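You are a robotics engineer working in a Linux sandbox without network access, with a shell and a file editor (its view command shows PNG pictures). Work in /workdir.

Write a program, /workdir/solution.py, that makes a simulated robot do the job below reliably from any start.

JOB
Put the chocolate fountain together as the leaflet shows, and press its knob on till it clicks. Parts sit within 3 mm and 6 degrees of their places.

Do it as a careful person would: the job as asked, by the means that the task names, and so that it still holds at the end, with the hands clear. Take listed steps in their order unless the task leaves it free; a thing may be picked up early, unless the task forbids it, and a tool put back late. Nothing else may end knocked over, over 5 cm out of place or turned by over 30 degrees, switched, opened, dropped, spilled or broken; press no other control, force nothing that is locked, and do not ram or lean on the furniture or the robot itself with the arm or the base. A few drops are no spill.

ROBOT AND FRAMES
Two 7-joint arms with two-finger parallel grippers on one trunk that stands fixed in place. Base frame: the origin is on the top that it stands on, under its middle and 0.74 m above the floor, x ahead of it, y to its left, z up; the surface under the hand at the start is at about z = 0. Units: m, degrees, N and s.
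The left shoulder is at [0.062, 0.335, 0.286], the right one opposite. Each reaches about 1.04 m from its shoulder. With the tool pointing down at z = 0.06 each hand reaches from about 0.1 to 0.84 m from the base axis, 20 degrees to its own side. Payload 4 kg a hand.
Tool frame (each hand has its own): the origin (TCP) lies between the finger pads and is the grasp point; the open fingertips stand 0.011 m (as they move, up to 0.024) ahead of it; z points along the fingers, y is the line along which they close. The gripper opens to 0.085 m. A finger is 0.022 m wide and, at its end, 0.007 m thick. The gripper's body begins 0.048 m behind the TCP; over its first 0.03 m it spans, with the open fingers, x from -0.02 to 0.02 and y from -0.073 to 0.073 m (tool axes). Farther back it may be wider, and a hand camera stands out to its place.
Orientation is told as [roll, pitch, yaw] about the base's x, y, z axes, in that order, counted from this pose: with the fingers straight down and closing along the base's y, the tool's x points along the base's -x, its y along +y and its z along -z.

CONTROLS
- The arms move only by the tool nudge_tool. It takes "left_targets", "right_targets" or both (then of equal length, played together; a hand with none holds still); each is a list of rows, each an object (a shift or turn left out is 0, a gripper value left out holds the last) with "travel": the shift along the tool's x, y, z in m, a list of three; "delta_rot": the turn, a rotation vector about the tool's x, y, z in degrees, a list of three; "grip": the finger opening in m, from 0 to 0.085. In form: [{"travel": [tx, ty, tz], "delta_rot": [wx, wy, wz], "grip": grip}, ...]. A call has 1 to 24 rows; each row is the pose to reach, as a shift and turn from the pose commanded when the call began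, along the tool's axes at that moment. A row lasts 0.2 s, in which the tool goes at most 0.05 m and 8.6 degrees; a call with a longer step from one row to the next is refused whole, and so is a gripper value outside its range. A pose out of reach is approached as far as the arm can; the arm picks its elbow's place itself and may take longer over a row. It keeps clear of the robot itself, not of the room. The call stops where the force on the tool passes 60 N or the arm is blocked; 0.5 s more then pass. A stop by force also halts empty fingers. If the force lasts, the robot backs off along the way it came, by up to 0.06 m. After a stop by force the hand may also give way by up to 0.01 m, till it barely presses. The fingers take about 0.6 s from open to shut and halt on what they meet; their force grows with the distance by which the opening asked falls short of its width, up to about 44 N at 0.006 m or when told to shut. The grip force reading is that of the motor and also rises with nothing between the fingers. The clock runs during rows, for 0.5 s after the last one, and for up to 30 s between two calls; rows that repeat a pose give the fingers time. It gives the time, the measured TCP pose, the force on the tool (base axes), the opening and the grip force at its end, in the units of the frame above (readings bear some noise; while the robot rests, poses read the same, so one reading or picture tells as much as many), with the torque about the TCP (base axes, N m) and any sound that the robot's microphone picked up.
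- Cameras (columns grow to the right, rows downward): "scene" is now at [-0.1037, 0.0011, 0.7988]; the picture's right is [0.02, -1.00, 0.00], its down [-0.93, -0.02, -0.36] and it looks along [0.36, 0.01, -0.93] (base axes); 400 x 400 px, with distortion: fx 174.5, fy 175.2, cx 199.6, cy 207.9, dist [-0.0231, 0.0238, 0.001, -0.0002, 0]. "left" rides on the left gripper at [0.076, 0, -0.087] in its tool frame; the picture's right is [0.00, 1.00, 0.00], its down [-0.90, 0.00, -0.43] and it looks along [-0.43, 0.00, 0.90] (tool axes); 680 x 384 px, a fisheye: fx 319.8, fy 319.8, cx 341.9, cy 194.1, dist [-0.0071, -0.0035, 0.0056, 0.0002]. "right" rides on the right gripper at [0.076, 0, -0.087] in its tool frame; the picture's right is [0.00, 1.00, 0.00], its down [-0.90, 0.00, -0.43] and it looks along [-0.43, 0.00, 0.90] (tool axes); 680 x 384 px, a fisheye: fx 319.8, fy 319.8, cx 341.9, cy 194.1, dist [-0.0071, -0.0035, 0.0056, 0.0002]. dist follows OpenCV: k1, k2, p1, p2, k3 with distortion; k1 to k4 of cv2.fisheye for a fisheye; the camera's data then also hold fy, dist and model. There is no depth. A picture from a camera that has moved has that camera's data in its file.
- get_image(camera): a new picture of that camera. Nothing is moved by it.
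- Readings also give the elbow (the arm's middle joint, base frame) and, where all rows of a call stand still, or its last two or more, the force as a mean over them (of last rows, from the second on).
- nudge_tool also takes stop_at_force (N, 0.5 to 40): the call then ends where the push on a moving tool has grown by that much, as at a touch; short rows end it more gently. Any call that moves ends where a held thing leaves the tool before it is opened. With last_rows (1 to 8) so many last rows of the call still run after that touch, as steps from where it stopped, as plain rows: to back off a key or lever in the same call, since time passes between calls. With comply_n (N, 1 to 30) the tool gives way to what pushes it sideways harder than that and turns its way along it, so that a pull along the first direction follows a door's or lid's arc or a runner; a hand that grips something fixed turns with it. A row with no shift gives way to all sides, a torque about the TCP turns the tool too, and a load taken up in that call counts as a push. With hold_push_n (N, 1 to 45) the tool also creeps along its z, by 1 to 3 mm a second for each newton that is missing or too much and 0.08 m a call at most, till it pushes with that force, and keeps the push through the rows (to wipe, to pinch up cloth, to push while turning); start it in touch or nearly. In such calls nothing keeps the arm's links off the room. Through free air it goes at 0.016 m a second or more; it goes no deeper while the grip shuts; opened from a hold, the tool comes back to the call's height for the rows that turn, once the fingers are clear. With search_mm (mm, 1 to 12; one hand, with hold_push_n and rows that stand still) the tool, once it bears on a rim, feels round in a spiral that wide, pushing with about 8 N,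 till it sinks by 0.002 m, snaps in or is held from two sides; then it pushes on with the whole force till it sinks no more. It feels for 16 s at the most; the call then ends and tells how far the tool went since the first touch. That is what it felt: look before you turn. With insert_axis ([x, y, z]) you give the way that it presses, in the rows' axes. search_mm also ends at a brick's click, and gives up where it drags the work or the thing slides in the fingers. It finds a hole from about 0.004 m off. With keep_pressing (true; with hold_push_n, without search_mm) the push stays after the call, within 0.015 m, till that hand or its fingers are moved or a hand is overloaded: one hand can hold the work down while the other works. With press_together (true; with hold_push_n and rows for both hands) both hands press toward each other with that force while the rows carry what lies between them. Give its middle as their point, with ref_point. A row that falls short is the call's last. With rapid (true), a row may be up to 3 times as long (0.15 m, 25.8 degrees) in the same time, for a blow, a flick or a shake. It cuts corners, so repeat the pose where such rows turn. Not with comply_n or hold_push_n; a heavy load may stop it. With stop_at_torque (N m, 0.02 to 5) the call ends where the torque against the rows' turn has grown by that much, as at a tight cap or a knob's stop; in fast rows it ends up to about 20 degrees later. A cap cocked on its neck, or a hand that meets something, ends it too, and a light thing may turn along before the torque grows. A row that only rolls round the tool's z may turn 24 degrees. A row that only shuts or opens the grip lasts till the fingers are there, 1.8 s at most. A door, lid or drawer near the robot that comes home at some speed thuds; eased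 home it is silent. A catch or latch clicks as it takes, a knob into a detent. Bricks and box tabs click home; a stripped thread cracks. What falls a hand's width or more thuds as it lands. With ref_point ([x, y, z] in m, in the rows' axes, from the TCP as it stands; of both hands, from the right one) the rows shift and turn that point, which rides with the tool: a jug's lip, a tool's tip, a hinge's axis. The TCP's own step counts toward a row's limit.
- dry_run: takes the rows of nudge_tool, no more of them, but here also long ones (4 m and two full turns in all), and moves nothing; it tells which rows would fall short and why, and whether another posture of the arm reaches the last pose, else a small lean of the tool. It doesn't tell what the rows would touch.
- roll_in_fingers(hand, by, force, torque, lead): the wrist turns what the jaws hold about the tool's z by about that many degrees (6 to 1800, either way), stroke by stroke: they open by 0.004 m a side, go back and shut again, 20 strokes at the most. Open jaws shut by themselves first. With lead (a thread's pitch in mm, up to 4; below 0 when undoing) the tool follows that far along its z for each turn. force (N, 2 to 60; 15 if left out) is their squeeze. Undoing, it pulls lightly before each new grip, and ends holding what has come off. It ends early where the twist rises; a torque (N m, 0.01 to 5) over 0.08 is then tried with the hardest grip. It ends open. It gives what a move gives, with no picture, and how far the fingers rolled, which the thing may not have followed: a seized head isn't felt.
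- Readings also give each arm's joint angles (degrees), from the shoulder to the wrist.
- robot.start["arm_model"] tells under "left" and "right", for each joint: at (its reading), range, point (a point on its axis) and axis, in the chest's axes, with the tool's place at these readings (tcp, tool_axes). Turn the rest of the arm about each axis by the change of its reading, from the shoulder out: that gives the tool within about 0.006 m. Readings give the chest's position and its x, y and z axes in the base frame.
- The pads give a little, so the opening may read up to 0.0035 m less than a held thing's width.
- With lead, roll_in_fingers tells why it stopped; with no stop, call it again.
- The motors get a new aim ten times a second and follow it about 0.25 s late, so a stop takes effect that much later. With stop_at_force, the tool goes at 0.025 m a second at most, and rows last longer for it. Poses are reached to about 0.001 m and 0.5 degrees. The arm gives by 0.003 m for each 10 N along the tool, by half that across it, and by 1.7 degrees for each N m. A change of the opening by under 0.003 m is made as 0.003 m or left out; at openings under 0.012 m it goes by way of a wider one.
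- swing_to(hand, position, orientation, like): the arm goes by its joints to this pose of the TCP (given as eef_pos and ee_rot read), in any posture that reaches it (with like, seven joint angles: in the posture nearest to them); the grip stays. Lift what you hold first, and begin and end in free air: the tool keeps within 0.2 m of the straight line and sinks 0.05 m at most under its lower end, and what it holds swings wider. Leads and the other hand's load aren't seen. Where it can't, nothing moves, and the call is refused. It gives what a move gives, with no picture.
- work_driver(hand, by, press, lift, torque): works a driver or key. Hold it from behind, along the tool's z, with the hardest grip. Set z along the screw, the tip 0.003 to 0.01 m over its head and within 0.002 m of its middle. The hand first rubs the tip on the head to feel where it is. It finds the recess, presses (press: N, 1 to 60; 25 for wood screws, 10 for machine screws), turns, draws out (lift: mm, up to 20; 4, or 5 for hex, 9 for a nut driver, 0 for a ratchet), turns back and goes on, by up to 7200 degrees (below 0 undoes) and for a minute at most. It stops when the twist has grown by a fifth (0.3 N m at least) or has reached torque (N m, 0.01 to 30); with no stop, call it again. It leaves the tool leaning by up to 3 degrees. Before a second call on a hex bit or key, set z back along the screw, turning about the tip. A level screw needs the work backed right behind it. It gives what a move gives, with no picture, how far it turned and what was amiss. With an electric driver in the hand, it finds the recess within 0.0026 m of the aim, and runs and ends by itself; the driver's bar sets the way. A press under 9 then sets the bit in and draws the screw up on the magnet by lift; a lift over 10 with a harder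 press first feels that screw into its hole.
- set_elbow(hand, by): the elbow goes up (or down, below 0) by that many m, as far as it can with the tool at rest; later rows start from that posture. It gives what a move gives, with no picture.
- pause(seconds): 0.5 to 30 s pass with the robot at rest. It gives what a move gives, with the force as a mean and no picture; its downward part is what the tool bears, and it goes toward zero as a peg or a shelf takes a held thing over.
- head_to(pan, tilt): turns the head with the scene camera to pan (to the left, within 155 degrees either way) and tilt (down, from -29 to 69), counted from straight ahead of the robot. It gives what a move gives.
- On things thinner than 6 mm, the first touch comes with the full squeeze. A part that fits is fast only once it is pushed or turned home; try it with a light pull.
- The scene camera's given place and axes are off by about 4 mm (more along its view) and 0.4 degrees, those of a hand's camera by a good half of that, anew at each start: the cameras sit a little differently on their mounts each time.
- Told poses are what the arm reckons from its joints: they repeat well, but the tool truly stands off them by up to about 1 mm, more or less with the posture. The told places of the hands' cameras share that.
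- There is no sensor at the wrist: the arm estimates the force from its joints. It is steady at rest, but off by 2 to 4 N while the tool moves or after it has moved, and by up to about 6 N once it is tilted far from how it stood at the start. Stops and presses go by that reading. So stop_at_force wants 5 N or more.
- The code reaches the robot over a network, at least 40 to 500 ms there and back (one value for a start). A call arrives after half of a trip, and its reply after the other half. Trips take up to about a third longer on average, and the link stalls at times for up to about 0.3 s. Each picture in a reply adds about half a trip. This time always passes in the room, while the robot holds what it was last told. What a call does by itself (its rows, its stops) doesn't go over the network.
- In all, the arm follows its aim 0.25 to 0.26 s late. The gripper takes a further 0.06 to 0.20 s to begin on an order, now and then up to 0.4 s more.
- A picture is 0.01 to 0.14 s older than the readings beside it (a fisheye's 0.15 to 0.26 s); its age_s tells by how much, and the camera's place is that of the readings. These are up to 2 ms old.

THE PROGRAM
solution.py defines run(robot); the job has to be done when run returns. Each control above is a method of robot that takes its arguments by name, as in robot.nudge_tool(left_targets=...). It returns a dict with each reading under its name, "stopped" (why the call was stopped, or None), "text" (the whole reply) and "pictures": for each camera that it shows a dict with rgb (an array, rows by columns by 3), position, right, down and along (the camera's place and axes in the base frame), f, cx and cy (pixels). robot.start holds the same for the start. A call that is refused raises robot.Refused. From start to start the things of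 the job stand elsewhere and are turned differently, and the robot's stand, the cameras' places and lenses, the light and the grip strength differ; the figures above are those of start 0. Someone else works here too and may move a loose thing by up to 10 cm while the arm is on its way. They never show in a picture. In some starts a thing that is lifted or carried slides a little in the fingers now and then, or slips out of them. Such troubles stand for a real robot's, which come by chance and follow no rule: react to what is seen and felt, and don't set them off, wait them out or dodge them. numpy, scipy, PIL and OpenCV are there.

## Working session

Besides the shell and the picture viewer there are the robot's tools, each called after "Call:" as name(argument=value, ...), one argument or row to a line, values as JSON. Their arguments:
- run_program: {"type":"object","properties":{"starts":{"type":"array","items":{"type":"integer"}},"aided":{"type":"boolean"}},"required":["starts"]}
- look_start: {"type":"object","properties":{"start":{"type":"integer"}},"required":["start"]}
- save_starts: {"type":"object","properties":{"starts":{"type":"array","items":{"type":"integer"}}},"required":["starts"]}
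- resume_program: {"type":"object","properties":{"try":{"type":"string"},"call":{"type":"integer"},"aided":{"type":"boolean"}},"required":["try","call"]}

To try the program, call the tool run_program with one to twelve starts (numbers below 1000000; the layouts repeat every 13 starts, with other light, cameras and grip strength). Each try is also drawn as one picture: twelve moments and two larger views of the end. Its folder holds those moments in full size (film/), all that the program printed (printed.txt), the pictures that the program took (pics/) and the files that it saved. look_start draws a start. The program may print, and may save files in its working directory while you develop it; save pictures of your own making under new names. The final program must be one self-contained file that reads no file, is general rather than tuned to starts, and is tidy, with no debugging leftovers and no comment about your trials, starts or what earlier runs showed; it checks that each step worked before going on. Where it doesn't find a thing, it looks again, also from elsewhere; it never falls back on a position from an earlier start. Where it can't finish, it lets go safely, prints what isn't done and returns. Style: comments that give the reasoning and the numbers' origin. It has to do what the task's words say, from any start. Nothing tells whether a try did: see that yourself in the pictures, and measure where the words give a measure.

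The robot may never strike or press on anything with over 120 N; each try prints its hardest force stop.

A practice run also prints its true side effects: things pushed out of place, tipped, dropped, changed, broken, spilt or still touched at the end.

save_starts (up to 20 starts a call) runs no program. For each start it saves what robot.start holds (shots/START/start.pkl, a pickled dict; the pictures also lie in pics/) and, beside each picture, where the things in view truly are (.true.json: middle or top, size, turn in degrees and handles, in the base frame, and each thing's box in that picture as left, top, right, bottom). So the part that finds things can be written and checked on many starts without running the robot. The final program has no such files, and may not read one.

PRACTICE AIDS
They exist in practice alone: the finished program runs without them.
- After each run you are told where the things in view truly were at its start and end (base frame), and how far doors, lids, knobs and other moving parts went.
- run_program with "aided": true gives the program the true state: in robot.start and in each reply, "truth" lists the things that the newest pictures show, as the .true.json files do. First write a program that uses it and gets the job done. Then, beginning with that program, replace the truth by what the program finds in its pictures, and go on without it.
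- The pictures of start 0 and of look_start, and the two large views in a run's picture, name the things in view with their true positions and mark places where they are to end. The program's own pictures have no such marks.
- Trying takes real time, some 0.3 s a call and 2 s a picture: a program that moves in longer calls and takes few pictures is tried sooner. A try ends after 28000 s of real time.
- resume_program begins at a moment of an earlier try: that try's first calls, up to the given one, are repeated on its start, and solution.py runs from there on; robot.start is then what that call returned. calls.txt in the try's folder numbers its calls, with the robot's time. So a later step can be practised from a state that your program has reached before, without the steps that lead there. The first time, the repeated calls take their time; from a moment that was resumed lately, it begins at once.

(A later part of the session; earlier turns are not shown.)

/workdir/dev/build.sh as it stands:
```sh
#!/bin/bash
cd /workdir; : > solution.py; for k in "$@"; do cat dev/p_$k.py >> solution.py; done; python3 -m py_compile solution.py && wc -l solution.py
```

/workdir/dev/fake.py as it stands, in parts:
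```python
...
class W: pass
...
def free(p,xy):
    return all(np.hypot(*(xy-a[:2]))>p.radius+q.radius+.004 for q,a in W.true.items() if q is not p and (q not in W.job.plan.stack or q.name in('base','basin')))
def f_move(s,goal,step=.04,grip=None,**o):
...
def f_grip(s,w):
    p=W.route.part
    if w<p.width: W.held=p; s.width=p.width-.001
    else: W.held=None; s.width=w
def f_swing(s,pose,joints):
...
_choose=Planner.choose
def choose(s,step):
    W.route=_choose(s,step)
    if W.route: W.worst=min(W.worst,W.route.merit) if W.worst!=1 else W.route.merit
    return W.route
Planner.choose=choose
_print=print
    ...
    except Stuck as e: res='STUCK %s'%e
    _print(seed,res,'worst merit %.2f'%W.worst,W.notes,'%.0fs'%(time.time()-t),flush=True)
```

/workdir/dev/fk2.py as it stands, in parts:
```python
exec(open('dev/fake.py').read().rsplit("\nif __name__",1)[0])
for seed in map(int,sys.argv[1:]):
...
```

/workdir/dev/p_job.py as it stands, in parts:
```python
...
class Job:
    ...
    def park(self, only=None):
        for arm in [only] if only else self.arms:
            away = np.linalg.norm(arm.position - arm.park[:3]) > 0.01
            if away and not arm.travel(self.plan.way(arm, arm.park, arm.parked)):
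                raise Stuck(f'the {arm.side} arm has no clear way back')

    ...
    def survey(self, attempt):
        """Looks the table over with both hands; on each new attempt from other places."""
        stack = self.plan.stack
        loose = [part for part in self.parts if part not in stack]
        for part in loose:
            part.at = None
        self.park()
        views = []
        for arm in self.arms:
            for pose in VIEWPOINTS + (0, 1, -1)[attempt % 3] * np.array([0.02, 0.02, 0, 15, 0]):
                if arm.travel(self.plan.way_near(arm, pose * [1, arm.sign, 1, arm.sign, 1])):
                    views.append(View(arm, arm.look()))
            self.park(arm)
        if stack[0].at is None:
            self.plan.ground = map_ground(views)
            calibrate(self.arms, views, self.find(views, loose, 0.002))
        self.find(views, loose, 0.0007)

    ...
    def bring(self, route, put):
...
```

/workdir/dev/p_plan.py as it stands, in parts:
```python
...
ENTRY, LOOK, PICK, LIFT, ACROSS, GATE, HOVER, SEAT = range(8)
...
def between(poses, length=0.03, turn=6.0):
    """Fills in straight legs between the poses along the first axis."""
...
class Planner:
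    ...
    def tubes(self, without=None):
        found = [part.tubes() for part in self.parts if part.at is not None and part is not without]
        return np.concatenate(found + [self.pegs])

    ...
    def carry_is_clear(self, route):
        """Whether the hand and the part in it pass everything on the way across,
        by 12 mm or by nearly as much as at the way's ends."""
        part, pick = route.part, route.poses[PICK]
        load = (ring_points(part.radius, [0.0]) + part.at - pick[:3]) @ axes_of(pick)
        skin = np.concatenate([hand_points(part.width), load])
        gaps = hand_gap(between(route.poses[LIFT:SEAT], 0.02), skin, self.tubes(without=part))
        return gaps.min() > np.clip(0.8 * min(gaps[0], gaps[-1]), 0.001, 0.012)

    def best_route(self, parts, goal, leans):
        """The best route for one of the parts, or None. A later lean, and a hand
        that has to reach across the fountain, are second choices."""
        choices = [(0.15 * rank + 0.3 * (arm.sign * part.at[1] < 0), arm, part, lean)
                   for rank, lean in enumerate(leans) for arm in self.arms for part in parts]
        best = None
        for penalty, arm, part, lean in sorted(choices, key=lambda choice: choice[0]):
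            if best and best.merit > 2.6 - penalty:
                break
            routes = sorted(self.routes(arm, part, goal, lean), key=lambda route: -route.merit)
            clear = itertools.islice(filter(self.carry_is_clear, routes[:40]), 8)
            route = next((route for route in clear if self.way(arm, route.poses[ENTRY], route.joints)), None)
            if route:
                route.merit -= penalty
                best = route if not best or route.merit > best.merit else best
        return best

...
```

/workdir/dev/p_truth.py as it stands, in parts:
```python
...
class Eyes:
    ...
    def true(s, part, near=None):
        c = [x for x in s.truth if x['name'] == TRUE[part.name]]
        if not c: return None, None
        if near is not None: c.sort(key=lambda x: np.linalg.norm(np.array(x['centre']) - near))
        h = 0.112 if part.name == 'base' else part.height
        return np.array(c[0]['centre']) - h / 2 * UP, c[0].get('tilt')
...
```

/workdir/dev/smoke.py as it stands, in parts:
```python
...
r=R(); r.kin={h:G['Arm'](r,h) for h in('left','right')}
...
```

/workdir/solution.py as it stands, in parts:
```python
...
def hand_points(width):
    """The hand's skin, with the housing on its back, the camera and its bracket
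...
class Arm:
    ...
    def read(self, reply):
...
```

```bash
cd /workdir; python3 - <<'EOF'
s=open('dev/p_plan.py').read()
a=s.index("        skin = np.concatenate([hand_points(part.width), load])"); b=s.index("    def best_route(")
s=s[:a]+'''        path, things = between(route.poses[LIFT:SEAT], 0.02), self.tubes(without=part)
        return all(gaps.min() > min(0.012, gaps[0] - 0.002, gaps[-1] - 0.002)
                   for gaps in (hand_gap(path, skin, things) for skin in (load, hand_points(part.width))))

'''+s[b:]
open('dev/p_plan.py','w').write(s)
s=open('dev/p_job.py').read()
s=s.replace('''        loose = [part for part in self.parts if part not in stack]
        for part in loose:
            part.at = None
        self.park()
''','''        loose = [part for part in self.parts if part not in stack]
        self.park()
        for part in loose:
            part.at = None
''')
open('dev/p_job.py','w').write(s)
s=open('dev/fake.py').read()
s=s.replace("    else: W.held=None; s.width=w","    else:\n        if W.held and W.route.stage==SEAT: W.true[p]=W.route.goal\n        W.held=None; s.width=w")
s=s.replace("    W.route=_choose(s,step)\n    if W.route: W.worst=min(W.worst,W.route.merit) if W.worst!=1 else W.route.merit\n    return W.route\nPlanner.choose=choose","    return _choose(s,step)\n_bring=Job.bring\ndef bring(s,r,put):\n    W.route=r; W.notes+=['detour '+r.part.name] if r and put==s.put_down else []; _bring(s,r,put)\nJob.bring=bring")
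s=s.replace("_print(seed,res,'worst merit %.2f'%W.worst,W.notes,'%.0fs'%(time.time()-t),flush=True)","res=='ok' or _print(seed,res,W.notes[:5],flush=True)")
s=s.replace("> p.radius+q.radius+.004",">p.radius+q.radius+.004")
open('dev/fake.py','w').write(s)
EOF
export OMP_NUM_THREADS=1 OPENBLAS_NUM_THREADS=1; dev/build.sh head motion parts plan view job dev && python3 dev/smoke.py 2>&1 | tail -5;  dev/build.sh head motion parts plan view job dev which drop; cp solution.py dev/sol_012.py; nohup python3 dev/fake.py 0 150 > /tmp/fa.txt 2>&1 &
```

```text
1271 solution.py
calls ok 68
1293 solution.py
```

Call:
run_program(
  starts=[29,30,31,32,33,34,35,36,37,38,39,40],
  aided=true,
)

```text
start 29: the program ran to its end; ended at 731 s after 468 calls; force stops 0; side effects: none; picture: runs/012_start29/film.png
truly, at the start (base frame, m): chocolate fountain base middle [0.201, 0.028, 0.056], turned -75.0 degrees; orange seal ring middle [0.155, 0.197, 0.015], turned -90.0 degrees; fountain basin middle [0.235, 0.352, 0.026], turned -90.0 degrees; auger middle [0.305, 0.197, 0.105], turned -90.0 degrees; fountain column middle [0.23, 0.197, 0.095], turned -90.0 degrees; spacer ring middle [0.155, -0.153, 0.021], turned -90.0 degrees; large tier middle [0.283, -0.188, 0.028], turned -90.0 degrees; spacer ring middle [0.155, -0.219, 0.021], turned -90.0 degrees; middle tier middle [0.295, -0.318, 0.028], turned -90.0 degrees; spacer ring middle [0.155, -0.285, 0.021], turned -90.0 degrees; small tier middle [0.227, -0.39, 0.028], turned -90.0 degrees; fountain crown middle [0.155, -0.353, 0.024], turned -90.0 degrees; auger knob middle [0.21, -0.288, 0.022], turned -90.0 degrees; leaflet middle [0.521, 0.021, 0.133], turned -96.0 degrees; checked napkin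 middle [0.498, -0.354, 0.022], its own corners [[0.587, -0.297, 0.001], [0.525, -0.405, 0.001], [0.519, -0.43, 0.001], [0.391, -0.235, 0.001]], 26% lying open; tiers board middle [0.235, -0.278, 0.005], turned -90.0 degrees
truly, at the end (base frame, m): chocolate fountain base middle [0.201, 0.028, 0.056], turned -75.0 degrees; fountain basin middle [0.201, 0.028, 0.096], turned 170.0 degrees; auger middle [0.201, 0.028, 0.189], turned -110.0 degrees; fountain column middle [0.2, 0.027, 0.179], turned -80.0 degrees; large tier middle [0.199, 0.028, 0.14], turned -90.0 degrees; middle tier middle [0.2, 0.027, 0.186], turned -110.0 degrees; spacer ring middle [0.309, -0.166, 0.031], turned -178.0 degrees; small tier middle [0.227, -0.39, 0.028], turned -90.0 degrees; fountain crown middle [0.181, -0.302, 0.033], turned -140.0 degrees; auger knob middle [0.21, -0.288, 0.022], turned -90.0 degrees; basin board middle [0.235, 0.302, 0.018], turned -90.0 degrees; tiers board middle [0.235, -0.278, 0.005], turned -90.0 degrees; yellow t-shirt middle [0.513, 0.391, 0.032], its own corners (two of the hem, then the upper outer ends) [[0.434, 0.387, 0.001], [0.506, 0.395, 0.001], [0.562, 0.293, 0.001], [0.459, 0.468, 0.001]], the middle of its top edge [0.597, 0.369, 0.005], 21% lying open; checked napkin middle [0.498, -0.354, 0.022], its own corners [[0.587, -0.297, 0.001], [0.525, -0.405, 0.001], [0.519, -0.43, 0.001], [0.391, -0.235, 0.001]], 26% lying open
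The spacer was let go.
The spacer is no longer where it was.
The spacer is no longer where it was.
The spacer is no longer where it was.
The spacer was not between the fingers.
The spacer is no longer where it was.
Stopped, since the spacer would not go on. Still to be put on: spacer, small tier, crown, knob.

start 30: the program ran to its end; ended at 843 s after 493 calls; force stops 0; side effects: none; picture: runs/012_start30/film.png
truly, at the start (base frame, m): chocolate fountain base middle [0.219, 0.023, 0.056], turned -93.0 degrees; orange seal ring middle [0.155, 0.197, 0.015], turned -90.0 degrees; fountain basin middle [0.235, 0.352, 0.026], turned -90.0 degrees; auger middle [0.305, 0.197, 0.105], turned -90.0 degrees; fountain column middle [0.23, 0.197, 0.095], turned -90.0 degrees; spacer ring middle [0.155, -0.153, 0.021], turned -90.0 degrees; large tier middle [0.283, -0.188, 0.028], turned -90.0 degrees; spacer ring middle [0.155, -0.219, 0.021], turned -90.0 degrees; middle tier middle [0.295, -0.318, 0.028], turned -90.0 degrees; spacer ring middle [0.155, -0.285, 0.021], turned -90.0 degrees; small tier middle [0.227, -0.39, 0.028], turned -90.0 degrees; fountain crown middle [0.155, -0.353, 0.024], turned -90.0 degrees; auger knob middle [0.21, -0.288, 0.022], turned -90.0 degrees; leaflet middle [0.537, -0.01, 0.133], turned -94.0 degrees; tiers board middle [0.235, -0.278, 0.005], turned -90.0 degrees; checked napkin middle [0.498, -0.354, 0.022], its own corners [[0.587, -0.296, 0.001], [0.525, -0.405, 0.001], [0.519, -0.43, 0.001], [0.391, -0.235, 0.001]], 26% lying open
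truly, at the end (base frame, m): chocolate fountain base middle [0.219, 0.023, 0.056], turned -93.0 degrees; fountain basin middle [0.219, 0.023, 0.096], turned 160.0 degrees; auger middle [0.219, 0.023, 0.189], turned -119.0 degrees; fountain column middle [0.219, 0.022, 0.179], turned -80.0 degrees; large tier middle [0.22, 0.022, 0.14], turned -125.0 degrees; middle tier middle [0.295, -0.318, 0.028], turned -90.0 degrees; spacer ring middle [0.155, -0.285, 0.021], turned -90.0 degrees; small tier middle [0.227, -0.39, 0.028], turned -90.0 degrees; fountain crown middle [0.155, -0.353, 0.024], turned -90.0 degrees; auger knob middle [0.21, -0.288, 0.022], turned -90.0 degrees; basin board middle [0.235, 0.302, 0.018], turned -90.0 degrees; tiers board middle [0.235, -0.278, 0.005], turned -90.0 degrees; yellow t-shirt middle [0.513, 0.391, 0.032], its own corners (two of the hem, then the upper outer ends) [[0.434, 0.387, 0.001], [0.506, 0.395, 0.001], [0.562, 0.293, 0.001], [0.458, 0.468, 0.001]], the middle of its top edge [0.597, 0.369, 0.005], 21% lying open; checked napkin middle [0.498, -0.354, 0.022], its own corners [[0.587, -0.296, 0.001], [0.525, -0.405, 0.001], [0.519, -0.43, 0.001], [0.391, -0.235, 0.001]], 26% lying open
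The spacer was let go.
The large tier was let go.
The spacer is no longer where it was.
The spacer is no longer where it was.
The spacer is no longer where it was.
The spacer is no longer where it was.
The spacer is no longer where it was.
The spacer is no longer where it was.
Stopped, since the spacer would not go on. Still to be put on: spacer, middle tier, spacer, small tier, crown, knob.

start 31: the program ran to its end; ended at 1071 s after 634 calls; force stops 0; side effects: none; picture: runs/012_start31/film.png
truly, at the start (base frame, m): chocolate fountain base middle [0.19, 0.012, 0.056], turned -103.0 degrees; orange seal ring middle [0.155, 0.197, 0.015], turned -90.0 degrees; fountain basin middle [0.235, 0.352, 0.026], turned -90.0 degrees; auger middle [0.305, 0.197, 0.105], turned -90.0 degrees; fountain column middle [0.23, 0.197, 0.095], turned -90.0 degrees; spacer ring middle [0.155, -0.153, 0.021], turned -90.0 degrees; large tier middle [0.283, -0.188, 0.028], turned -90.0 degrees; spacer ring middle [0.155, -0.219, 0.021], turned -90.0 degrees; middle tier middle [0.295, -0.318, 0.028], turned -90.0 degrees; spacer ring middle [0.155, -0.285, 0.021], turned -90.0 degrees; small tier middle [0.227, -0.39, 0.028], turned -90.0 degrees; fountain crown middle [0.155, -0.353, 0.024], turned -90.0 degrees; auger knob middle [0.21, -0.288, 0.022], turned -90.0 degrees; leaflet middle [0.543, -0.007, 0.133], turned -90.0 degrees; tiers board middle [0.235, -0.278, 0.005], turned -90.0 degrees; checked napkin middle [0.498, -0.354, 0.022], its own corners [[0.587, -0.297, 0.001], [0.525, -0.405, 0.001], [0.519, -0.43, 0.001], [0.391, -0.235, 0.001]], 26% lying open
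truly, at the end (base frame, m): chocolate fountain base middle [0.19, 0.012, 0.056], turned -103.0 degrees; fountain basin middle [0.19, 0.011, 0.096], turned -110.0 degrees; auger middle [0.19, 0.012, 0.189], turned -90.0 degrees; fountain column middle [0.19, 0.012, 0.179], turned -90.0 degrees; large tier middle [0.189, 0.012, 0.14], turned -90.0 degrees; middle tier middle [0.19, 0.012, 0.186], turned -85.0 degrees; small tier middle [0.19, 0.012, 0.232], turned -151.0 degrees; fountain crown middle [0.19, 0.011, 0.264], turned -180.0 degrees; auger knob middle [0.19, 0.012, 0.284], turned -139.0 degrees; basin board middle [0.235, 0.302, 0.018], turned -90.0 degrees; tiers board middle [0.235, -0.278, 0.005], turned -90.0 degrees; yellow t-shirt middle [0.513, 0.391, 0.032], its own corners (two of the hem, then the upper outer ends) [[0.434, 0.387, 0.001], [0.506, 0.395, 0.001], [0.562, 0.293, 0.001], [0.459, 0.468, 0.001]], the middle of its top edge [0.597, 0.369, 0.005], 21% lying open; checked napkin middle [0.498, -0.354, 0.022], its own corners [[0.587, -0.297, 0.001], [0.525, -0.405, 0.001], [0.519, -0.43, 0.001], [0.391, -0.235, 0.001]], 26% lying open
The middle tier slipped out of the fingers.
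The spacer was let go.
The small tier was let go.
The crown was let go.
The crown is no longer where it was.
The knob was let go.

start 32: the program ran to its end; ended at 779 s after 446 calls; force stops 0; side effects: none; picture: runs/012_start32/film.png
truly, at the start (base frame, m): chocolate fountain base middle [0.201, 0.015, 0.056], turned -85.0 degrees; orange seal ring middle [0.155, 0.197, 0.015], turned -90.0 degrees; fountain basin middle [0.235, 0.352, 0.026], turned -90.0 degrees; auger middle [0.305, 0.197, 0.105], turned -90.0 degrees; fountain column middle [0.23, 0.197, 0.095], turned -90.0 degrees; spacer ring middle [0.155, -0.153, 0.021], turned -90.0 degrees; large tier middle [0.283, -0.188, 0.028], turned -90.0 degrees; spacer ring middle [0.155, -0.219, 0.021], turned -90.0 degrees; middle tier middle [0.295, -0.318, 0.028], turned -90.0 degrees; spacer ring middle [0.155, -0.285, 0.021], turned -90.0 degrees; small tier middle [0.227, -0.39, 0.028], turned -90.0 degrees; fountain crown middle [0.155, -0.353, 0.024], turned -90.0 degrees; auger knob middle [0.21, -0.288, 0.022], turned -90.0 degrees; leaflet middle [0.532, 0.022, 0.133], turned -88.0 degrees; tiers board middle [0.235, -0.278, 0.005], turned -90.0 degrees; checked napkin middle [0.498, -0.354, 0.022], its own corners [[0.587, -0.297, 0.001], [0.525, -0.405, 0.001], [0.519, -0.43, 0.001], [0.391, -0.235, 0.001]], 26% lying open
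truly, at the end (base frame, m): chocolate fountain base middle [0.201, 0.015, 0.056], turned -85.0 degrees; fountain basin middle [0.2, 0.015, 0.096], turned 160.0 degrees; auger middle [0.201, 0.015, 0.189], turned -120.0 degrees; fountain column middle [0.2, 0.016, 0.179], turned -89.0 degrees; spacer ring middle [0.2, 0.017, 0.123], turned -112.0 degrees; large tier middle [0.396, -0.178, 0.018], turned 160.0 degrees; spacer ring middle [0.205, -0.197, 0.031], turned -82.0 degrees; middle tier middle [0.281, -0.201, 0.028], turned -90.0 degrees; spacer ring middle [0.155, -0.285, 0.021], turned -90.0 degrees; small tier middle [0.227, -0.39, 0.028], turned -90.0 degrees; fountain crown middle [0.155, -0.353, 0.024], turned -90.0 degrees; auger knob middle [0.21, -0.288, 0.022], turned -90.0 degrees; basin board middle [0.235, 0.302, 0.018], turned -90.0 degrees; tiers board middle [0.235, -0.278, 0.005], turned -90.0 degrees; yellow t-shirt middle [0.513, 0.391, 0.032], its own corners (two of the hem, then the upper outer ends) [[0.434, 0.387, 0.001], [0.506, 0.395, 0.001], [0.562, 0.293, 0.001], [0.459, 0.468, 0.001]], the middle of its top edge [0.597, 0.369, 0.005], 21% lying open; checked napkin middle [0.498, -0.354, 0.022], its own corners [[0.587, -0.297, 0.001], [0.525, -0.405, 0.001], [0.519, -0.43, 0.001], [0.391, -0.235, 0.001]], 26% lying open
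The spacer was let go.
The large tier was let go.
The large tier is no longer where it was.
The large tier is no longer where it was.
The large tier is no longer where it was.
The large tier is no longer where it was.
The large tier is no longer where it was.
Stopped, since the large tier would not go on. Still to be put on: large tier, spacer, middle tier, spacer, small tier, crown, knob.

start 33: the program ran to its end; ended at 1045 s after 599 calls; force stops 0; side effects: none; picture: runs/012_start33/film.png
truly, at the start (base frame, m): chocolate fountain base middle [0.204, 0.018, 0.056], turned -113.0 degrees; orange seal ring middle [0.155, 0.197, 0.015], turned -90.0 degrees; fountain basin middle [0.235, 0.352, 0.026], turned -90.0 degrees; auger middle [0.305, 0.197, 0.105], turned -90.0 degrees; fountain column middle [0.23, 0.197, 0.095], turned -90.0 degrees; spacer ring middle [0.155, -0.153, 0.021], turned -90.0 degrees; large tier middle [0.283, -0.188, 0.028], turned -90.0 degrees; spacer ring middle [0.155, -0.219, 0.021], turned -90.0 degrees; middle tier middle [0.295, -0.318, 0.028], turned -90.0 degrees; spacer ring middle [0.155, -0.285, 0.021], turned -90.0 degrees; small tier middle [0.227, -0.39, 0.028], turned -90.0 degrees; fountain crown middle [0.155, -0.353, 0.024], turned -90.0 degrees; auger knob middle [0.21, -0.288, 0.022], turned -90.0 degrees; leaflet middle [0.525, 0.016, 0.133], turned -90.0 degrees; tiers board middle [0.235, -0.278, 0.005], turned -90.0 degrees; checked napkin middle [0.498, -0.354, 0.022], its own corners [[0.587, -0.297, 0.001], [0.525, -0.405, 0.001], [0.519, -0.43, 0.001], [0.391, -0.235, 0.001]], 26% lying open
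truly, at the end (base frame, m): chocolate fountain base middle [0.204, 0.018, 0.056], turned -113.0 degrees; fountain basin middle [0.203, 0.018, 0.096], turned 159.0 degrees; auger middle [0.204, 0.018, 0.189], turned -121.0 degrees; fountain column middle [0.202, 0.018, 0.179], turned -90.0 degrees; large tier middle [0.202, 0.018, 0.14], turned -93.0 degrees; middle tier middle [0.203, 0.018, 0.186], turned -121.0 degrees; spacer ring middle [0.203, 0.018, 0.215], turned 171.0 degrees; small tier middle [0.252, -0.067, 0.026], turned 92.0 degrees; fountain crown middle [0.155, -0.353, 0.024], turned -90.0 degrees; auger knob middle [0.21, -0.288, 0.022], turned -90.0 degrees; basin board middle [0.235, 0.302, 0.018], turned -90.0 degrees; tiers board middle [0.235, -0.278, 0.005], turned -90.0 degrees; yellow t-shirt middle [0.513, 0.391, 0.032], its own corners (two of the hem, then the upper outer ends) [[0.434, 0.387, 0.001], [0.506, 0.395, 0.001], [0.562, 0.293, 0.001], [0.459, 0.468, 0.001]], the middle of its top edge [0.597, 0.369, 0.005], 21% lying open; checked napkin middle [0.498, -0.354, 0.022], its own corners [[0.587, -0.297, 0.001], [0.525, -0.405, 0.001], [0.519, -0.43, 0.001], [0.391, -0.235, 0.001]], 26% lying open
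The basin slipped out of the fingers.
The middle tier was let go.
The small tier was let go.
The small tier is no longer where it was.
The small tier is no longer where it was.
The small tier is no longer where it was.
The small tier is no longer where it was.
The small tier is no longer where it was.
Stopped, since the small tier would not go on. Still to be put on: small tier, crown, knob.

start 34: the program ran to its end; ended at 967 s after 483 calls; force stops 0; side effects: none; picture: runs/012_start34/film.png
truly, at the start (base frame, m): chocolate fountain base middle [0.185, 0.001, 0.056], turned -73.0 degrees; orange seal ring middle [0.155, 0.197, 0.015], turned -90.0 degrees; fountain basin middle [0.235, 0.352, 0.026], turned -90.0 degrees; auger middle [0.305, 0.197, 0.105], turned -90.0 degrees; fountain column middle [0.23, 0.197, 0.095], turned -90.0 degrees; spacer ring middle [0.155, -0.153, 0.021], turned -90.0 degrees; large tier middle [0.283, -0.188, 0.028], turned -90.0 degrees; spacer ring middle [0.155, -0.219, 0.021], turned -90.0 degrees; middle tier middle [0.295, -0.318, 0.028], turned -90.0 degrees; spacer ring middle [0.155, -0.285, 0.021], turned -90.0 degrees; small tier middle [0.227, -0.39, 0.028], turned -90.0 degrees; fountain crown middle [0.155, -0.353, 0.024], turned -90.0 degrees; auger knob middle [0.21, -0.288, 0.022], turned -90.0 degrees; leaflet middle [0.523, 0.031, 0.133], turned -87.0 degrees; tiers board middle [0.235, -0.278, 0.005], turned -90.0 degrees; checked napkin middle [0.498, -0.354, 0.022], its own corners [[0.587, -0.297, 0.001], [0.525, -0.405, 0.001], [0.519, -0.43, 0.001], [0.391, -0.235, 0.001]], 26% lying open
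truly, at the end (base frame, m): chocolate fountain base middle [0.185, 0.001, 0.056], turned -73.0 degrees; fountain basin middle [0.186, 0.002, 0.096], turned -90.0 degrees; auger middle [0.185, 0.002, 0.189], turned -90.0 degrees; fountain column middle [0.185, 0.002, 0.179], turned -93.0 degrees; large tier middle [0.185, 0.002, 0.14], turned -90.0 degrees; middle tier middle [0.185, 0.003, 0.186], turned -100.0 degrees; spacer ring middle [0.43, -0.378, 0.012], turned 34.0 degrees; small tier middle [0.227, -0.39, 0.028], turned -90.0 degrees; fountain crown middle [0.195, -0.422, 0.031], turned -62.0 degrees; auger knob middle [0.21, -0.288, 0.022], turned -90.0 degrees; basin board middle [0.235, 0.302, 0.018], turned -90.0 degrees; tiers board middle [0.235, -0.278, 0.005], turned -90.0 degrees; yellow t-shirt middle [0.513, 0.391, 0.032], its own corners (two of the hem, then the upper outer ends) [[0.434, 0.387, 0.001], [0.506, 0.395, 0.001], [0.562, 0.293, 0.001], [0.459, 0.468, 0.001]], the middle of its top edge [0.597, 0.369, 0.005], 21% lying open; checked napkin middle [0.5, -0.355, 0.021], its own corners [[0.587, -0.297, 0.001], [0.525, -0.405, 0.001], [0.519, -0.429, 0.001], [0.391, -0.235, 0.001]], 27% lying open
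The spacer was let go.
The spacer was not between the fingers.
The spacer is no longer where it was.
The spacer was not between the fingers.
The spacer is no longer where it was.
The spacer was not between the fingers.
Stopped, since the spacer would not go on. Still to be put on: spacer, small tier, crown, knob.

start 35: the program ran to its end; ended at 1392 s after 723 calls; force stops 0; side effects: none; picture: runs/012_start35/film.png
truly, at the start (base frame, m): chocolate fountain base middle [0.211, 0.002, 0.056], turned -83.0 degrees; orange seal ring middle [0.155, 0.197, 0.015], turned -90.0 degrees; fountain basin middle [0.235, 0.352, 0.026], turned -90.0 degrees; auger middle [0.305, 0.197, 0.105], turned -90.0 degrees; fountain column middle [0.23, 0.197, 0.095], turned -90.0 degrees; spacer ring middle [0.155, -0.153, 0.021], turned -90.0 degrees; large tier middle [0.283, -0.188, 0.028], turned -90.0 degrees; spacer ring middle [0.155, -0.219, 0.021], turned -90.0 degrees; middle tier middle [0.295, -0.318, 0.028], turned -90.0 degrees; spacer ring middle [0.155, -0.285, 0.021], turned -90.0 degrees; small tier middle [0.227, -0.39, 0.028], turned -90.0 degrees; fountain crown middle [0.155, -0.353, 0.024], turned -90.0 degrees; auger knob middle [0.21, -0.288, 0.022], turned -90.0 degrees; checked napkin middle [0.498, -0.354, 0.022], its own corners [[0.587, -0.297, 0.001], [0.525, -0.405, 0.001], [0.519, -0.43, 0.001], [0.391, -0.235, 0.001]], 26% lying open; leaflet middle [0.521, 0.035, 0.133], turned -94.0 degrees; tiers board middle [0.235, -0.278, 0.005], turned -90.0 degrees
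truly, at the end (base frame, m): chocolate fountain base middle [0.211, 0.002, 0.056], turned -83.0 degrees; fountain basin middle [0.211, 0.001, 0.096], turned -100.0 degrees; auger middle [0.211, 0.002, 0.189], turned -90.0 degrees; fountain column middle [0.21, 0.002, 0.179], turned -89.0 degrees; large tier middle [0.21, 0.002, 0.14], turned -90.0 degrees; middle tier middle [0.21, 0.003, 0.186], turned -108.0 degrees; small tier middle [0.211, 0.002, 0.232], turned -148.0 degrees; fountain crown middle [0.21, 0.002, 0.264], turned -153.0 degrees; auger knob middle [0.266, -0.233, 0.022], turned -60.0 degrees; basin board middle [0.235, 0.302, 0.018], turned -90.0 degrees; tiers board middle [0.235, -0.278, 0.005], turned -90.0 degrees; yellow t-shirt middle [0.513, 0.391, 0.032], its own corners (two of the hem, then the upper outer ends) [[0.434, 0.387, 0.001], [0.506, 0.395, 0.001], [0.562, 0.293, 0.001], [0.459, 0.468, 0.001]], the middle of its top edge [0.597, 0.369, 0.005], 21% lying open; checked napkin middle [0.498, -0.354, 0.022], its own corners [[0.587, -0.297, 0.001], [0.525, -0.405, 0.001], [0.519, -0.43, 0.001], [0.391, -0.235, 0.001]], 26% lying open
The spacer was let go.
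The small tier was let go.
The crown was let go.
The knob was let go.
The knob was not between the fingers.
The knob was not between the fingers.
The knob was not between the fingers.
The knob was not between the fingers.
The knob was not between the fingers.
Stopped, since the knob would not go on. Still to be put on: knob.

start 36: the program ran to its end; ended at 683 s after 441 calls; force stops 0; side effects: none; picture: runs/012_start36/film.png
truly, at the start (base frame, m): chocolate fountain base middle [0.191, -0.003, 0.056], turned -77.0 degrees; orange seal ring middle [0.155, 0.197, 0.015], turned -90.0 degrees; fountain basin middle [0.235, 0.352, 0.026], turned -90.0 degrees; auger middle [0.305, 0.197, 0.105], turned -90.0 degrees; fountain column middle [0.23, 0.197, 0.095], turned -90.0 degrees; spacer ring middle [0.155, -0.153, 0.021], turned -90.0 degrees; large tier middle [0.283, -0.188, 0.028], turned -90.0 degrees; spacer ring middle [0.155, -0.219, 0.021], turned -90.0 degrees; middle tier middle [0.295, -0.318, 0.028], turned -90.0 degrees; spacer ring middle [0.155, -0.285, 0.021], turned -90.0 degrees; small tier middle [0.227, -0.39, 0.028], turned -90.0 degrees; fountain crown middle [0.155, -0.353, 0.024], turned -90.0 degrees; auger knob middle [0.21, -0.288, 0.022], turned -90.0 degrees; leaflet middle [0.547, -0.015, 0.133], turned -88.0 degrees; checked napkin middle [0.498, -0.354, 0.022], its own corners [[0.587, -0.297, 0.001], [0.525, -0.405, 0.001], [0.519, -0.43, 0.001], [0.391, -0.235, 0.001]], 26% lying open; tiers board middle [0.235, -0.278, 0.005], turned -90.0 degrees
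truly, at the end (base frame, m): chocolate fountain base middle [0.191, -0.003, 0.056], turned -77.0 degrees; fountain basin middle [0.191, -0.002, 0.096], turned -80.0 degrees; auger middle [0.191, -0.002, 0.189], turned -91.0 degrees; fountain column middle [0.19, -0.001, 0.179], turned -91.0 degrees; large tier middle [0.191, -0.001, 0.14], turned -90.0 degrees; middle tier middle [0.19, 0.0, 0.186], turned -90.0 degrees; small tier middle [0.19, 0.0, 0.232], turned -150.0 degrees; fountain crown middle [0.19, 0.001, 0.264], turned -130.0 degrees; auger knob middle [0.191, -0.002, 0.284], turned -142.0 degrees; basin board middle [0.235, 0.302, 0.018], turned -90.0 degrees; tiers board middle [0.235, -0.278, 0.005], turned -90.0 degrees; yellow t-shirt middle [0.513, 0.391, 0.032], its own corners (two of the hem, then the upper outer ends) [[0.434, 0.387, 0.001], [0.506, 0.395, 0.001], [0.562, 0.293, 0.001], [0.459, 0.468, 0.001]], the middle of its top edge [0.597, 0.369, 0.005], 21% lying open; checked napkin middle [0.498, -0.354, 0.022], its own corners [[0.587, -0.297, 0.001], [0.525, -0.405, 0.001], [0.519, -0.43, 0.001], [0.391, -0.235, 0.001]], 26% lying open
The auger was let go.
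The knob was let go.

start 37: the program ran to its end; ended at 967 s after 592 calls; force stops 0; side effects: none; picture: runs/012_start37/film.png
truly, at the start (base frame, m): chocolate fountain base middle [0.218, 0.014, 0.056], turned -92.0 degrees; orange seal ring middle [0.155, 0.197, 0.015], turned -90.0 degrees; fountain basin middle [0.235, 0.352, 0.026], turned -90.0 degrees; auger middle [0.305, 0.197, 0.105], turned -90.0 degrees; fountain column middle [0.23, 0.197, 0.095], turned -90.0 degrees; spacer ring middle [0.155, -0.153, 0.021], turned -90.0 degrees; large tier middle [0.283, -0.188, 0.028], turned -90.0 degrees; spacer ring middle [0.155, -0.219, 0.021], turned -90.0 degrees; middle tier middle [0.295, -0.318, 0.028], turned -90.0 degrees; spacer ring middle [0.155, -0.285, 0.021], turned -90.0 degrees; small tier middle [0.227, -0.39, 0.028], turned -90.0 degrees; fountain crown middle [0.155, -0.353, 0.024], turned -90.0 degrees; auger knob middle [0.21, -0.288, 0.022], turned -90.0 degrees; leaflet middle [0.523, 0.023, 0.133], turned -87.0 degrees; tiers board middle [0.235, -0.278, 0.005], turned -90.0 degrees; checked napkin middle [0.498, -0.354, 0.022], its own corners [[0.587, -0.297, 0.001], [0.525, -0.405, 0.001], [0.519, -0.43, 0.001], [0.391, -0.235, 0.001]], 26% lying open
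truly, at the end (base frame, m): chocolate fountain base middle [0.218, 0.014, 0.056], turned -92.0 degrees; fountain basin middle [0.218, 0.015, 0.096], turned 170.0 degrees; auger middle [0.218, 0.014, 0.189], turned -79.0 degrees; fountain column middle [0.217, 0.015, 0.179], turned -89.0 degrees; large tier middle [0.217, 0.016, 0.14], turned -100.0 degrees; middle tier middle [0.217, 0.016, 0.186], turned -103.0 degrees; small tier middle [0.217, 0.015, 0.232], turned -159.0 degrees; fountain crown middle [0.218, 0.016, 0.264], turned -140.0 degrees; auger knob middle [0.352, -0.005, 0.01], turned -154.0 degrees; basin board middle [0.235, 0.302, 0.018], turned -90.0 degrees; tiers board middle [0.235, -0.278, 0.005], turned -90.0 degrees; yellow t-shirt middle [0.513, 0.391, 0.032], its own corners (two of the hem, then the upper outer ends) [[0.434, 0.387, 0.001], [0.506, 0.395, 0.001], [0.562, 0.293, 0.001], [0.459, 0.468, 0.001]], the middle of its top edge [0.597, 0.369, 0.005], 21% lying open; checked napkin middle [0.498, -0.354, 0.022], its own corners [[0.587, -0.297, 0.001], [0.525, -0.405, 0.001], [0.519, -0.43, 0.001], [0.391, -0.235, 0.001]], 26% lying open
The auger was let go.
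The middle tier slipped out of the fingers.
The knob was let go.
The knob is out of sight or of reach.
The knob is out of sight or of reach.
The knob is out of sight or of reach.
The knob is out of sight or of reach.
The knob is out of sight or of reach.
Stopped, since the knob would not go on. Still to be put on: knob.

start 38: the program ran to its end; ended at 996 s after 630 calls; force stops 0; side effects: none; picture: runs/012_start38/film.png
truly, at the start (base frame, m): chocolate fountain base middle [0.186, 0.019, 0.056], turned -90.0 degrees; orange seal ring middle [0.155, 0.197, 0.015], turned -90.0 degrees; fountain basin middle [0.235, 0.352, 0.026], turned -90.0 degrees; auger middle [0.305, 0.197, 0.105], turned -90.0 degrees; fountain column middle [0.23, 0.197, 0.095], turned -90.0 degrees; spacer ring middle [0.155, -0.153, 0.021], turned -90.0 degrees; large tier middle [0.283, -0.188, 0.028], turned -90.0 degrees; spacer ring middle [0.155, -0.219, 0.021], turned -90.0 degrees; middle tier middle [0.295, -0.318, 0.028], turned -90.0 degrees; spacer ring middle [0.155, -0.285, 0.021], turned -90.0 degrees; small tier middle [0.227, -0.39, 0.028], turned -90.0 degrees; fountain crown middle [0.155, -0.353, 0.024], turned -90.0 degrees; auger knob middle [0.21, -0.288, 0.022], turned -90.0 degrees; tiers board middle [0.235, -0.278, 0.005], turned -90.0 degrees; leaflet middle [0.538, 0.023, 0.133], turned -84.0 degrees; checked napkin middle [0.498, -0.354, 0.022], its own corners [[0.587, -0.296, 0.001], [0.525, -0.405, 0.001], [0.519, -0.43, 0.001], [0.391, -0.235, 0.001]], 26% lying open
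truly, at the end (base frame, m): chocolate fountain base middle [0.186, 0.019, 0.056], turned -90.0 degrees; fountain basin middle [0.186, 0.019, 0.096], turned -100.0 degrees; auger middle [0.186, 0.019, 0.189], turned -85.0 degrees; fountain column middle [0.185, 0.019, 0.179], turned -90.0 degrees; large tier middle [0.184, 0.02, 0.14], turned -90.0 degrees; middle tier middle [0.184, 0.02, 0.186], turned -81.0 degrees; small tier middle [0.185, 0.02, 0.232], turned -162.0 degrees; fountain crown middle [0.185, 0.019, 0.264], turned -132.0 degrees; auger knob middle [0.246, -0.044, 0.01], turned -39.0 degrees; basin board middle [0.235, 0.302, 0.018], turned -90.0 degrees; tiers board middle [0.235, -0.278, 0.005], turned -90.0 degrees; yellow t-shirt middle [0.513, 0.391, 0.032], its own corners (two of the hem, then the upper outer ends) [[0.434, 0.387, 0.001], [0.506, 0.395, 0.001], [0.562, 0.293, 0.001], [0.458, 0.468, 0.001]], the middle of its top edge [0.597, 0.369, 0.005], 21% lying open; checked napkin middle [0.498, -0.354, 0.022], its own corners [[0.587, -0.296, 0.001], [0.525, -0.405, 0.001], [0.519, -0.43, 0.001], [0.391, -0.235, 0.001]], 26% lying open
The auger was let go.
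The auger is no longer where it was.
The middle tier slipped out of the fingers.
The knob was let go.
The knob is out of sight or of reach.
The knob is out of sight or of reach.
The knob is out of sight or of reach.
The knob is out of sight or of reach.
The knob is out of sight or of reach.
Stopped, since the knob would not go on. Still to be put on: knob.

start 39: the program ran to its end; ended at 630 s after 341 calls; force stops 0; side effects: none; picture: runs/012_start39/film.png
truly, at the start (base frame, m): chocolate fountain base middle [0.225, 0.023, 0.056], turned -108.0 degrees; orange seal ring middle [0.155, 0.197, 0.015], turned -90.0 degrees; fountain basin middle [0.235, 0.352, 0.026], turned -90.0 degrees; auger middle [0.305, 0.197, 0.105], turned -90.0 degrees; fountain column middle [0.23, 0.197, 0.095], turned -90.0 degrees; spacer ring middle [0.155, -0.153, 0.021], turned -90.0 degrees; large tier middle [0.283, -0.188, 0.028], turned -90.0 degrees; spacer ring middle [0.155, -0.219, 0.021], turned -90.0 degrees; middle tier middle [0.295, -0.318, 0.028], turned -90.0 degrees; spacer ring middle [0.155, -0.285, 0.021], turned -90.0 degrees; small tier middle [0.227, -0.39, 0.028], turned -90.0 degrees; fountain crown middle [0.155, -0.353, 0.024], turned -90.0 degrees; auger knob middle [0.21, -0.288, 0.022], turned -90.0 degrees; leaflet middle [0.526, 0.033, 0.133], turned -84.0 degrees; checked napkin middle [0.498, -0.354, 0.022], its own corners [[0.587, -0.297, 0.001], [0.525, -0.405, 0.001], [0.519, -0.43, 0.001], [0.391, -0.235, 0.001]], 26% lying open; tiers board middle [0.235, -0.278, 0.005], turned -90.0 degrees
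truly, at the end (base frame, m): chocolate fountain base middle [0.225, 0.023, 0.056], turned -108.0 degrees; orange seal ring middle [0.225, 0.024, 0.075], turned -60.0 degrees; fountain basin middle [0.282, 0.115, 0.066], turned 169.0 degrees; auger middle [0.305, 0.197, 0.105], turned -86.0 degrees; fountain column middle [0.386, 0.193, 0.015], turned -18.0 degrees; spacer ring middle [0.155, -0.153, 0.021], turned -90.0 degrees; large tier middle [0.283, -0.188, 0.028], turned -90.0 degrees; spacer ring middle [0.155, -0.219, 0.021], turned -90.0 degrees; middle tier middle [0.295, -0.318, 0.028], turned -90.0 degrees; spacer ring middle [0.155, -0.285, 0.021], turned -90.0 degrees; small tier middle [0.227, -0.39, 0.028], turned -90.0 degrees; fountain crown middle [0.155, -0.353, 0.024], turned -90.0 degrees; auger knob middle [0.21, -0.288, 0.022], turned -90.0 degrees; basin board middle [0.235, 0.302, 0.018], turned -90.0 degrees; tiers board middle [0.235, -0.278, 0.005], turned -90.0 degrees; yellow t-shirt middle [0.513, 0.391, 0.032], its own corners (two of the hem, then the upper outer ends) [[0.434, 0.387, 0.001], [0.506, 0.395, 0.001], [0.562, 0.293, 0.001], [0.459, 0.468, 0.001]], the middle of its top edge [0.597, 0.369, 0.005], 21% lying open
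The seal was let go.
The basin could not be reached.
The basin was let go.
The basin is no longer where it was.
The basin is no longer where it was.
The basin is no longer where it was.
The basin is no longer where it was.
Stopped, since the basin would not go on. Still to be put on: basin, auger, column, spacer, large tier, spacer, middle tier, spacer, small tier, crown, knob.

start 40: the program ran to its end; ended at 1133 s after 639 calls; force stops 0; side effects: fountain knob on the floor; picture: runs/012_start40/film.png
truly, at the start (base frame, m): chocolate fountain base middle [0.204, -0.008, 0.056], turned -105.0 degrees; orange seal ring middle [0.155, 0.197, 0.015], turned -90.0 degrees; fountain basin middle [0.235, 0.352, 0.026], turned -90.0 degrees; auger middle [0.305, 0.197, 0.105], turned -90.0 degrees; fountain column middle [0.23, 0.197, 0.095], turned -90.0 degrees; spacer ring middle [0.155, -0.153, 0.021], turned -90.0 degrees; large tier middle [0.283, -0.188, 0.028], turned -90.0 degrees; spacer ring middle [0.155, -0.219, 0.021], turned -90.0 degrees; middle tier middle [0.295, -0.318, 0.028], turned -90.0 degrees; spacer ring middle [0.155, -0.285, 0.021], turned -90.0 degrees; small tier middle [0.227, -0.39, 0.028], turned -90.0 degrees; fountain crown middle [0.155, -0.353, 0.024], turned -90.0 degrees; auger knob middle [0.21, -0.288, 0.022], turned -90.0 degrees; leaflet middle [0.526, 0.029, 0.133], turned -87.0 degrees; tiers board middle [0.235, -0.278, 0.005], turned -90.0 degrees; checked napkin middle [0.498, -0.354, 0.022], its own corners [[0.587, -0.297, 0.001], [0.525, -0.405, 0.001], [0.519, -0.43, 0.001], [0.391, -0.235, 0.001]], 26% lying open
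truly, at the end (base frame, m): chocolate fountain base middle [0.204, -0.008, 0.056], turned -105.0 degrees; fountain basin middle [0.203, -0.009, 0.096], turned -83.0 degrees; auger middle [0.204, -0.009, 0.189], turned -79.0 degrees; fountain column middle [0.204, -0.009, 0.179], turned -90.0 degrees; large tier middle [0.203, -0.009, 0.14], turned -93.0 degrees; middle tier middle [0.204, -0.009, 0.186], turned -89.0 degrees; small tier middle [0.203, -0.008, 0.232], turned -150.0 degrees; fountain crown middle [0.203, -0.008, 0.264], turned -130.0 degrees; basin board middle [0.235, 0.302, 0.018], turned -90.0 degrees; tiers board middle [0.235, -0.278, 0.005], turned -90.0 degrees; yellow t-shirt middle [0.513, 0.391, 0.032], its own corners (two of the hem, then the upper outer ends) [[0.434, 0.387, 0.001], [0.506, 0.395, 0.001], [0.562, 0.293, 0.001], [0.459, 0.468, 0.001]], the middle of its top edge [0.597, 0.369, 0.005], 21% lying open; checked napkin middle [0.498, -0.354, 0.022], its own corners [[0.587, -0.297, 0.001], [0.525, -0.405, 0.001], [0.519, -0.43, 0.001], [0.391, -0.235, 0.001]], 26% lying open
The auger was let go.
The middle tier is no longer where it was.
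The knob was let go.
The knob is no longer where it was.
The knob is no longer where it was.
The knob is no longer where it was.
The knob is no longer where it was.
The knob is no longer where it was.
Stopped, since the knob would not go on. Still to be put on: knob.
```

```bash
cd /workdir; cat /tmp/fa.txt | sed 's/array//g' | cut -c1-220; for r in runs/012_*; do grep -h "DROPPED\|LANDED" $r/log.txt | sed "s/^t[0-9]* /${r:14} /; s/'//g" | paste - - | sed 's/DROPPED//; s/\t.*LANDED [a-z ]*/ -> /' | cut -c1-210; done; grep -h -B1 "slipped" runs/012_*/log.txt | grep -v "^--" | cut -c1-110
```

```text
5 STUCK the spacer would not go on [('moved', 'spacer', ([ 0.179, -0.153,  0.01 ])), ('slip', 'spacer', ([ 0.178, -0.09 ,  0.   ])), 'spacer is out of sight or ', 'spacer is out of sight or ', 'spacer is out of sight or 
29  spacer at [226.6 -33.1 304. ] -> [0.199, 0.027, 0.169]{yaw: -119.0, tilt: 0} [0.309, -0.166, 0.031]{yaw: -178.0, tilt: 90} [0.2, 0.027, 0.123]{yaw: -100.0, tilt: 0}
30  spacer at [241.4 -22.  304. ] -> [0.239, -0.013, 0.095]{yaw: -121.0, tilt: 0} [0.155, -0.285, 0.021]{yaw: -90.0, tilt: 0} [0.155, -0.153, 0.021]{yaw: -90.0, tilt: 0}
30  large tier at [254.2 -78.8 299.5] -> [0.272, -0.19, 0.028]{yaw: -124.0, tilt: 0}
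31  spacer at [ 169.  -235.6  121.6] -> [0.169, -0.232, 0.021]{yaw: -109.0, tilt: 0} [0.189, 0.012, 0.169]{yaw: -120.0, tilt: 0} [0.19, 0.011, 0.123]{yaw: -100.0, tilt: 0}
31  small tier at [ 224.4 -341.   106.8] -> [0.225, -0.339, 0.028]{yaw: -101.0, tilt: 0}
31  crown at [ 155.9 -347.5   67.6] -> [0.156, -0.348, 0.024]{yaw: -93.0, tilt: 0}
31  knob at [ 209.8 -288.    47.4] -> [0.21, -0.288, 0.022]{yaw: -100.0, tilt: 0}
32  spacer at [ 181.8 -163.6  148.2] -> [0.155, -0.285, 0.021]{yaw: -90.0, tilt: 0} [0.23, -0.197, 0.029]{yaw: -155.0, tilt: 154} [0.155, -0.153, 0.021]{yaw: -90.0, tilt: 0}
32  large tier at [237.5 -49.5 304. ] -> [0.396, -0.178, 0.018]{yaw: 160.0, tilt: 180}
33  middle tier at [ 249.9 -138.9  242. ] -> [0.26, -0.136, 0.028]{yaw: -101.0, tilt: 0}
33  small tier at [ 227.  -133.5  256. ] -> [0.252, -0.067, 0.026]{yaw: 92.0, tilt: 115}
34  spacer at [ 205.  -111.8  257.1] -> [0.185, 0.003, 0.123]{yaw: -100.0, tilt: 0} [0.43, -0.378, 0.012]{yaw: 34.0, tilt: 0} [0.185, 0.002, 0.169]{yaw: -120.0, tilt: 0}
35  spacer at [ 155.2 -283.1   51. ] -> [0.21, 0.002, 0.169]{yaw: -110.0, tilt: 0} [0.154, -0.284, 0.021]{yaw: -87.0, tilt: 0} [0.21, 0.003, 0.123]{yaw: -110.0, tilt: 0}
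35  small tier at [ 228.4 -389.2   60.7] -> [0.227, -0.389, 0.028]{yaw: -88.0, tilt: 0}
35  crown at [ 185.5 -247.3  153.5] -> [0.186, -0.246, 0.024]{yaw: -114.0, tilt: 0}
35  knob at [ 218.2 -190.2  162.4] -> [0.264, -0.237, 0.022]{yaw: -75.0, tilt: 180}
36  auger at [301.1  99.4 225. ] -> [0.301, 0.099, 0.095]{yaw: -90.0, tilt: 0}
36  knob at [ 211.8 -286.6   62. ] -> [0.21, -0.287, 0.022]{yaw: -103.0, tilt: 0}
37  auger at [305.5 197.3 163.6] -> [0.305, 0.197, 0.105]{yaw: -78.0, tilt: 0}
37  knob at [ 228.5 -105.   242.2] -> [0.352, -0.005, 0.01]{yaw: -154.0, tilt: 83}
38  auger at [150.1 117.9 142.2] -> [0.151, 0.117, 0.095]{yaw: -85.0, tilt: 0}
38  knob at [211.6 -40.6 298.2] -> [0.246, -0.044, 0.01]{yaw: -39.0, tilt: 83}
39  seal at [154.3 197.4 209.5] -> [0.212, 0.159, 0.015]{yaw: -79.0, tilt: 0}
39  basin at [251.1  51.6 225. ] -> [0.282, 0.115, 0.066]{yaw: 169.0, tilt: 39}
40  auger at [139.6  73.2 225. ] -> [0.138, 0.074, 0.095]{yaw: -79.0, tilt: 0}
40  knob at [219.  -67.7 304. ] -> [0.336, -0.598, -0.73]{yaw: 95.0, tilt: 83}
t401     r [ 299.6 -323.8   84.2] F [-1.2 -2.6  0.7] w 0.0069 stopped in row 2 (right hand): the held thing le
t405 == The middle tier slipped out of the fingers.
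t155     l [237.7 354.8  72.7] F [-0.8  1.8 -0.4] w 0.0 stopped in row 2 (left hand): the held thing left the 
t159 == The basin slipped out of the fingers.
t450     r [ 299.7 -323.9  115.8] F [ 0.  -0.9 -1.4] w 0.0224 stopped in row 1 (right hand): the held thing le
t453 == The middle tier slipped out of the fingers.
t509     r [ 295.  -310.   128.3] F [1.1 0.  2.4] w 0.0 stopped in row 1 (right hand): the held thing left the
t513 == The middle tier slipped out of the fingers.
```

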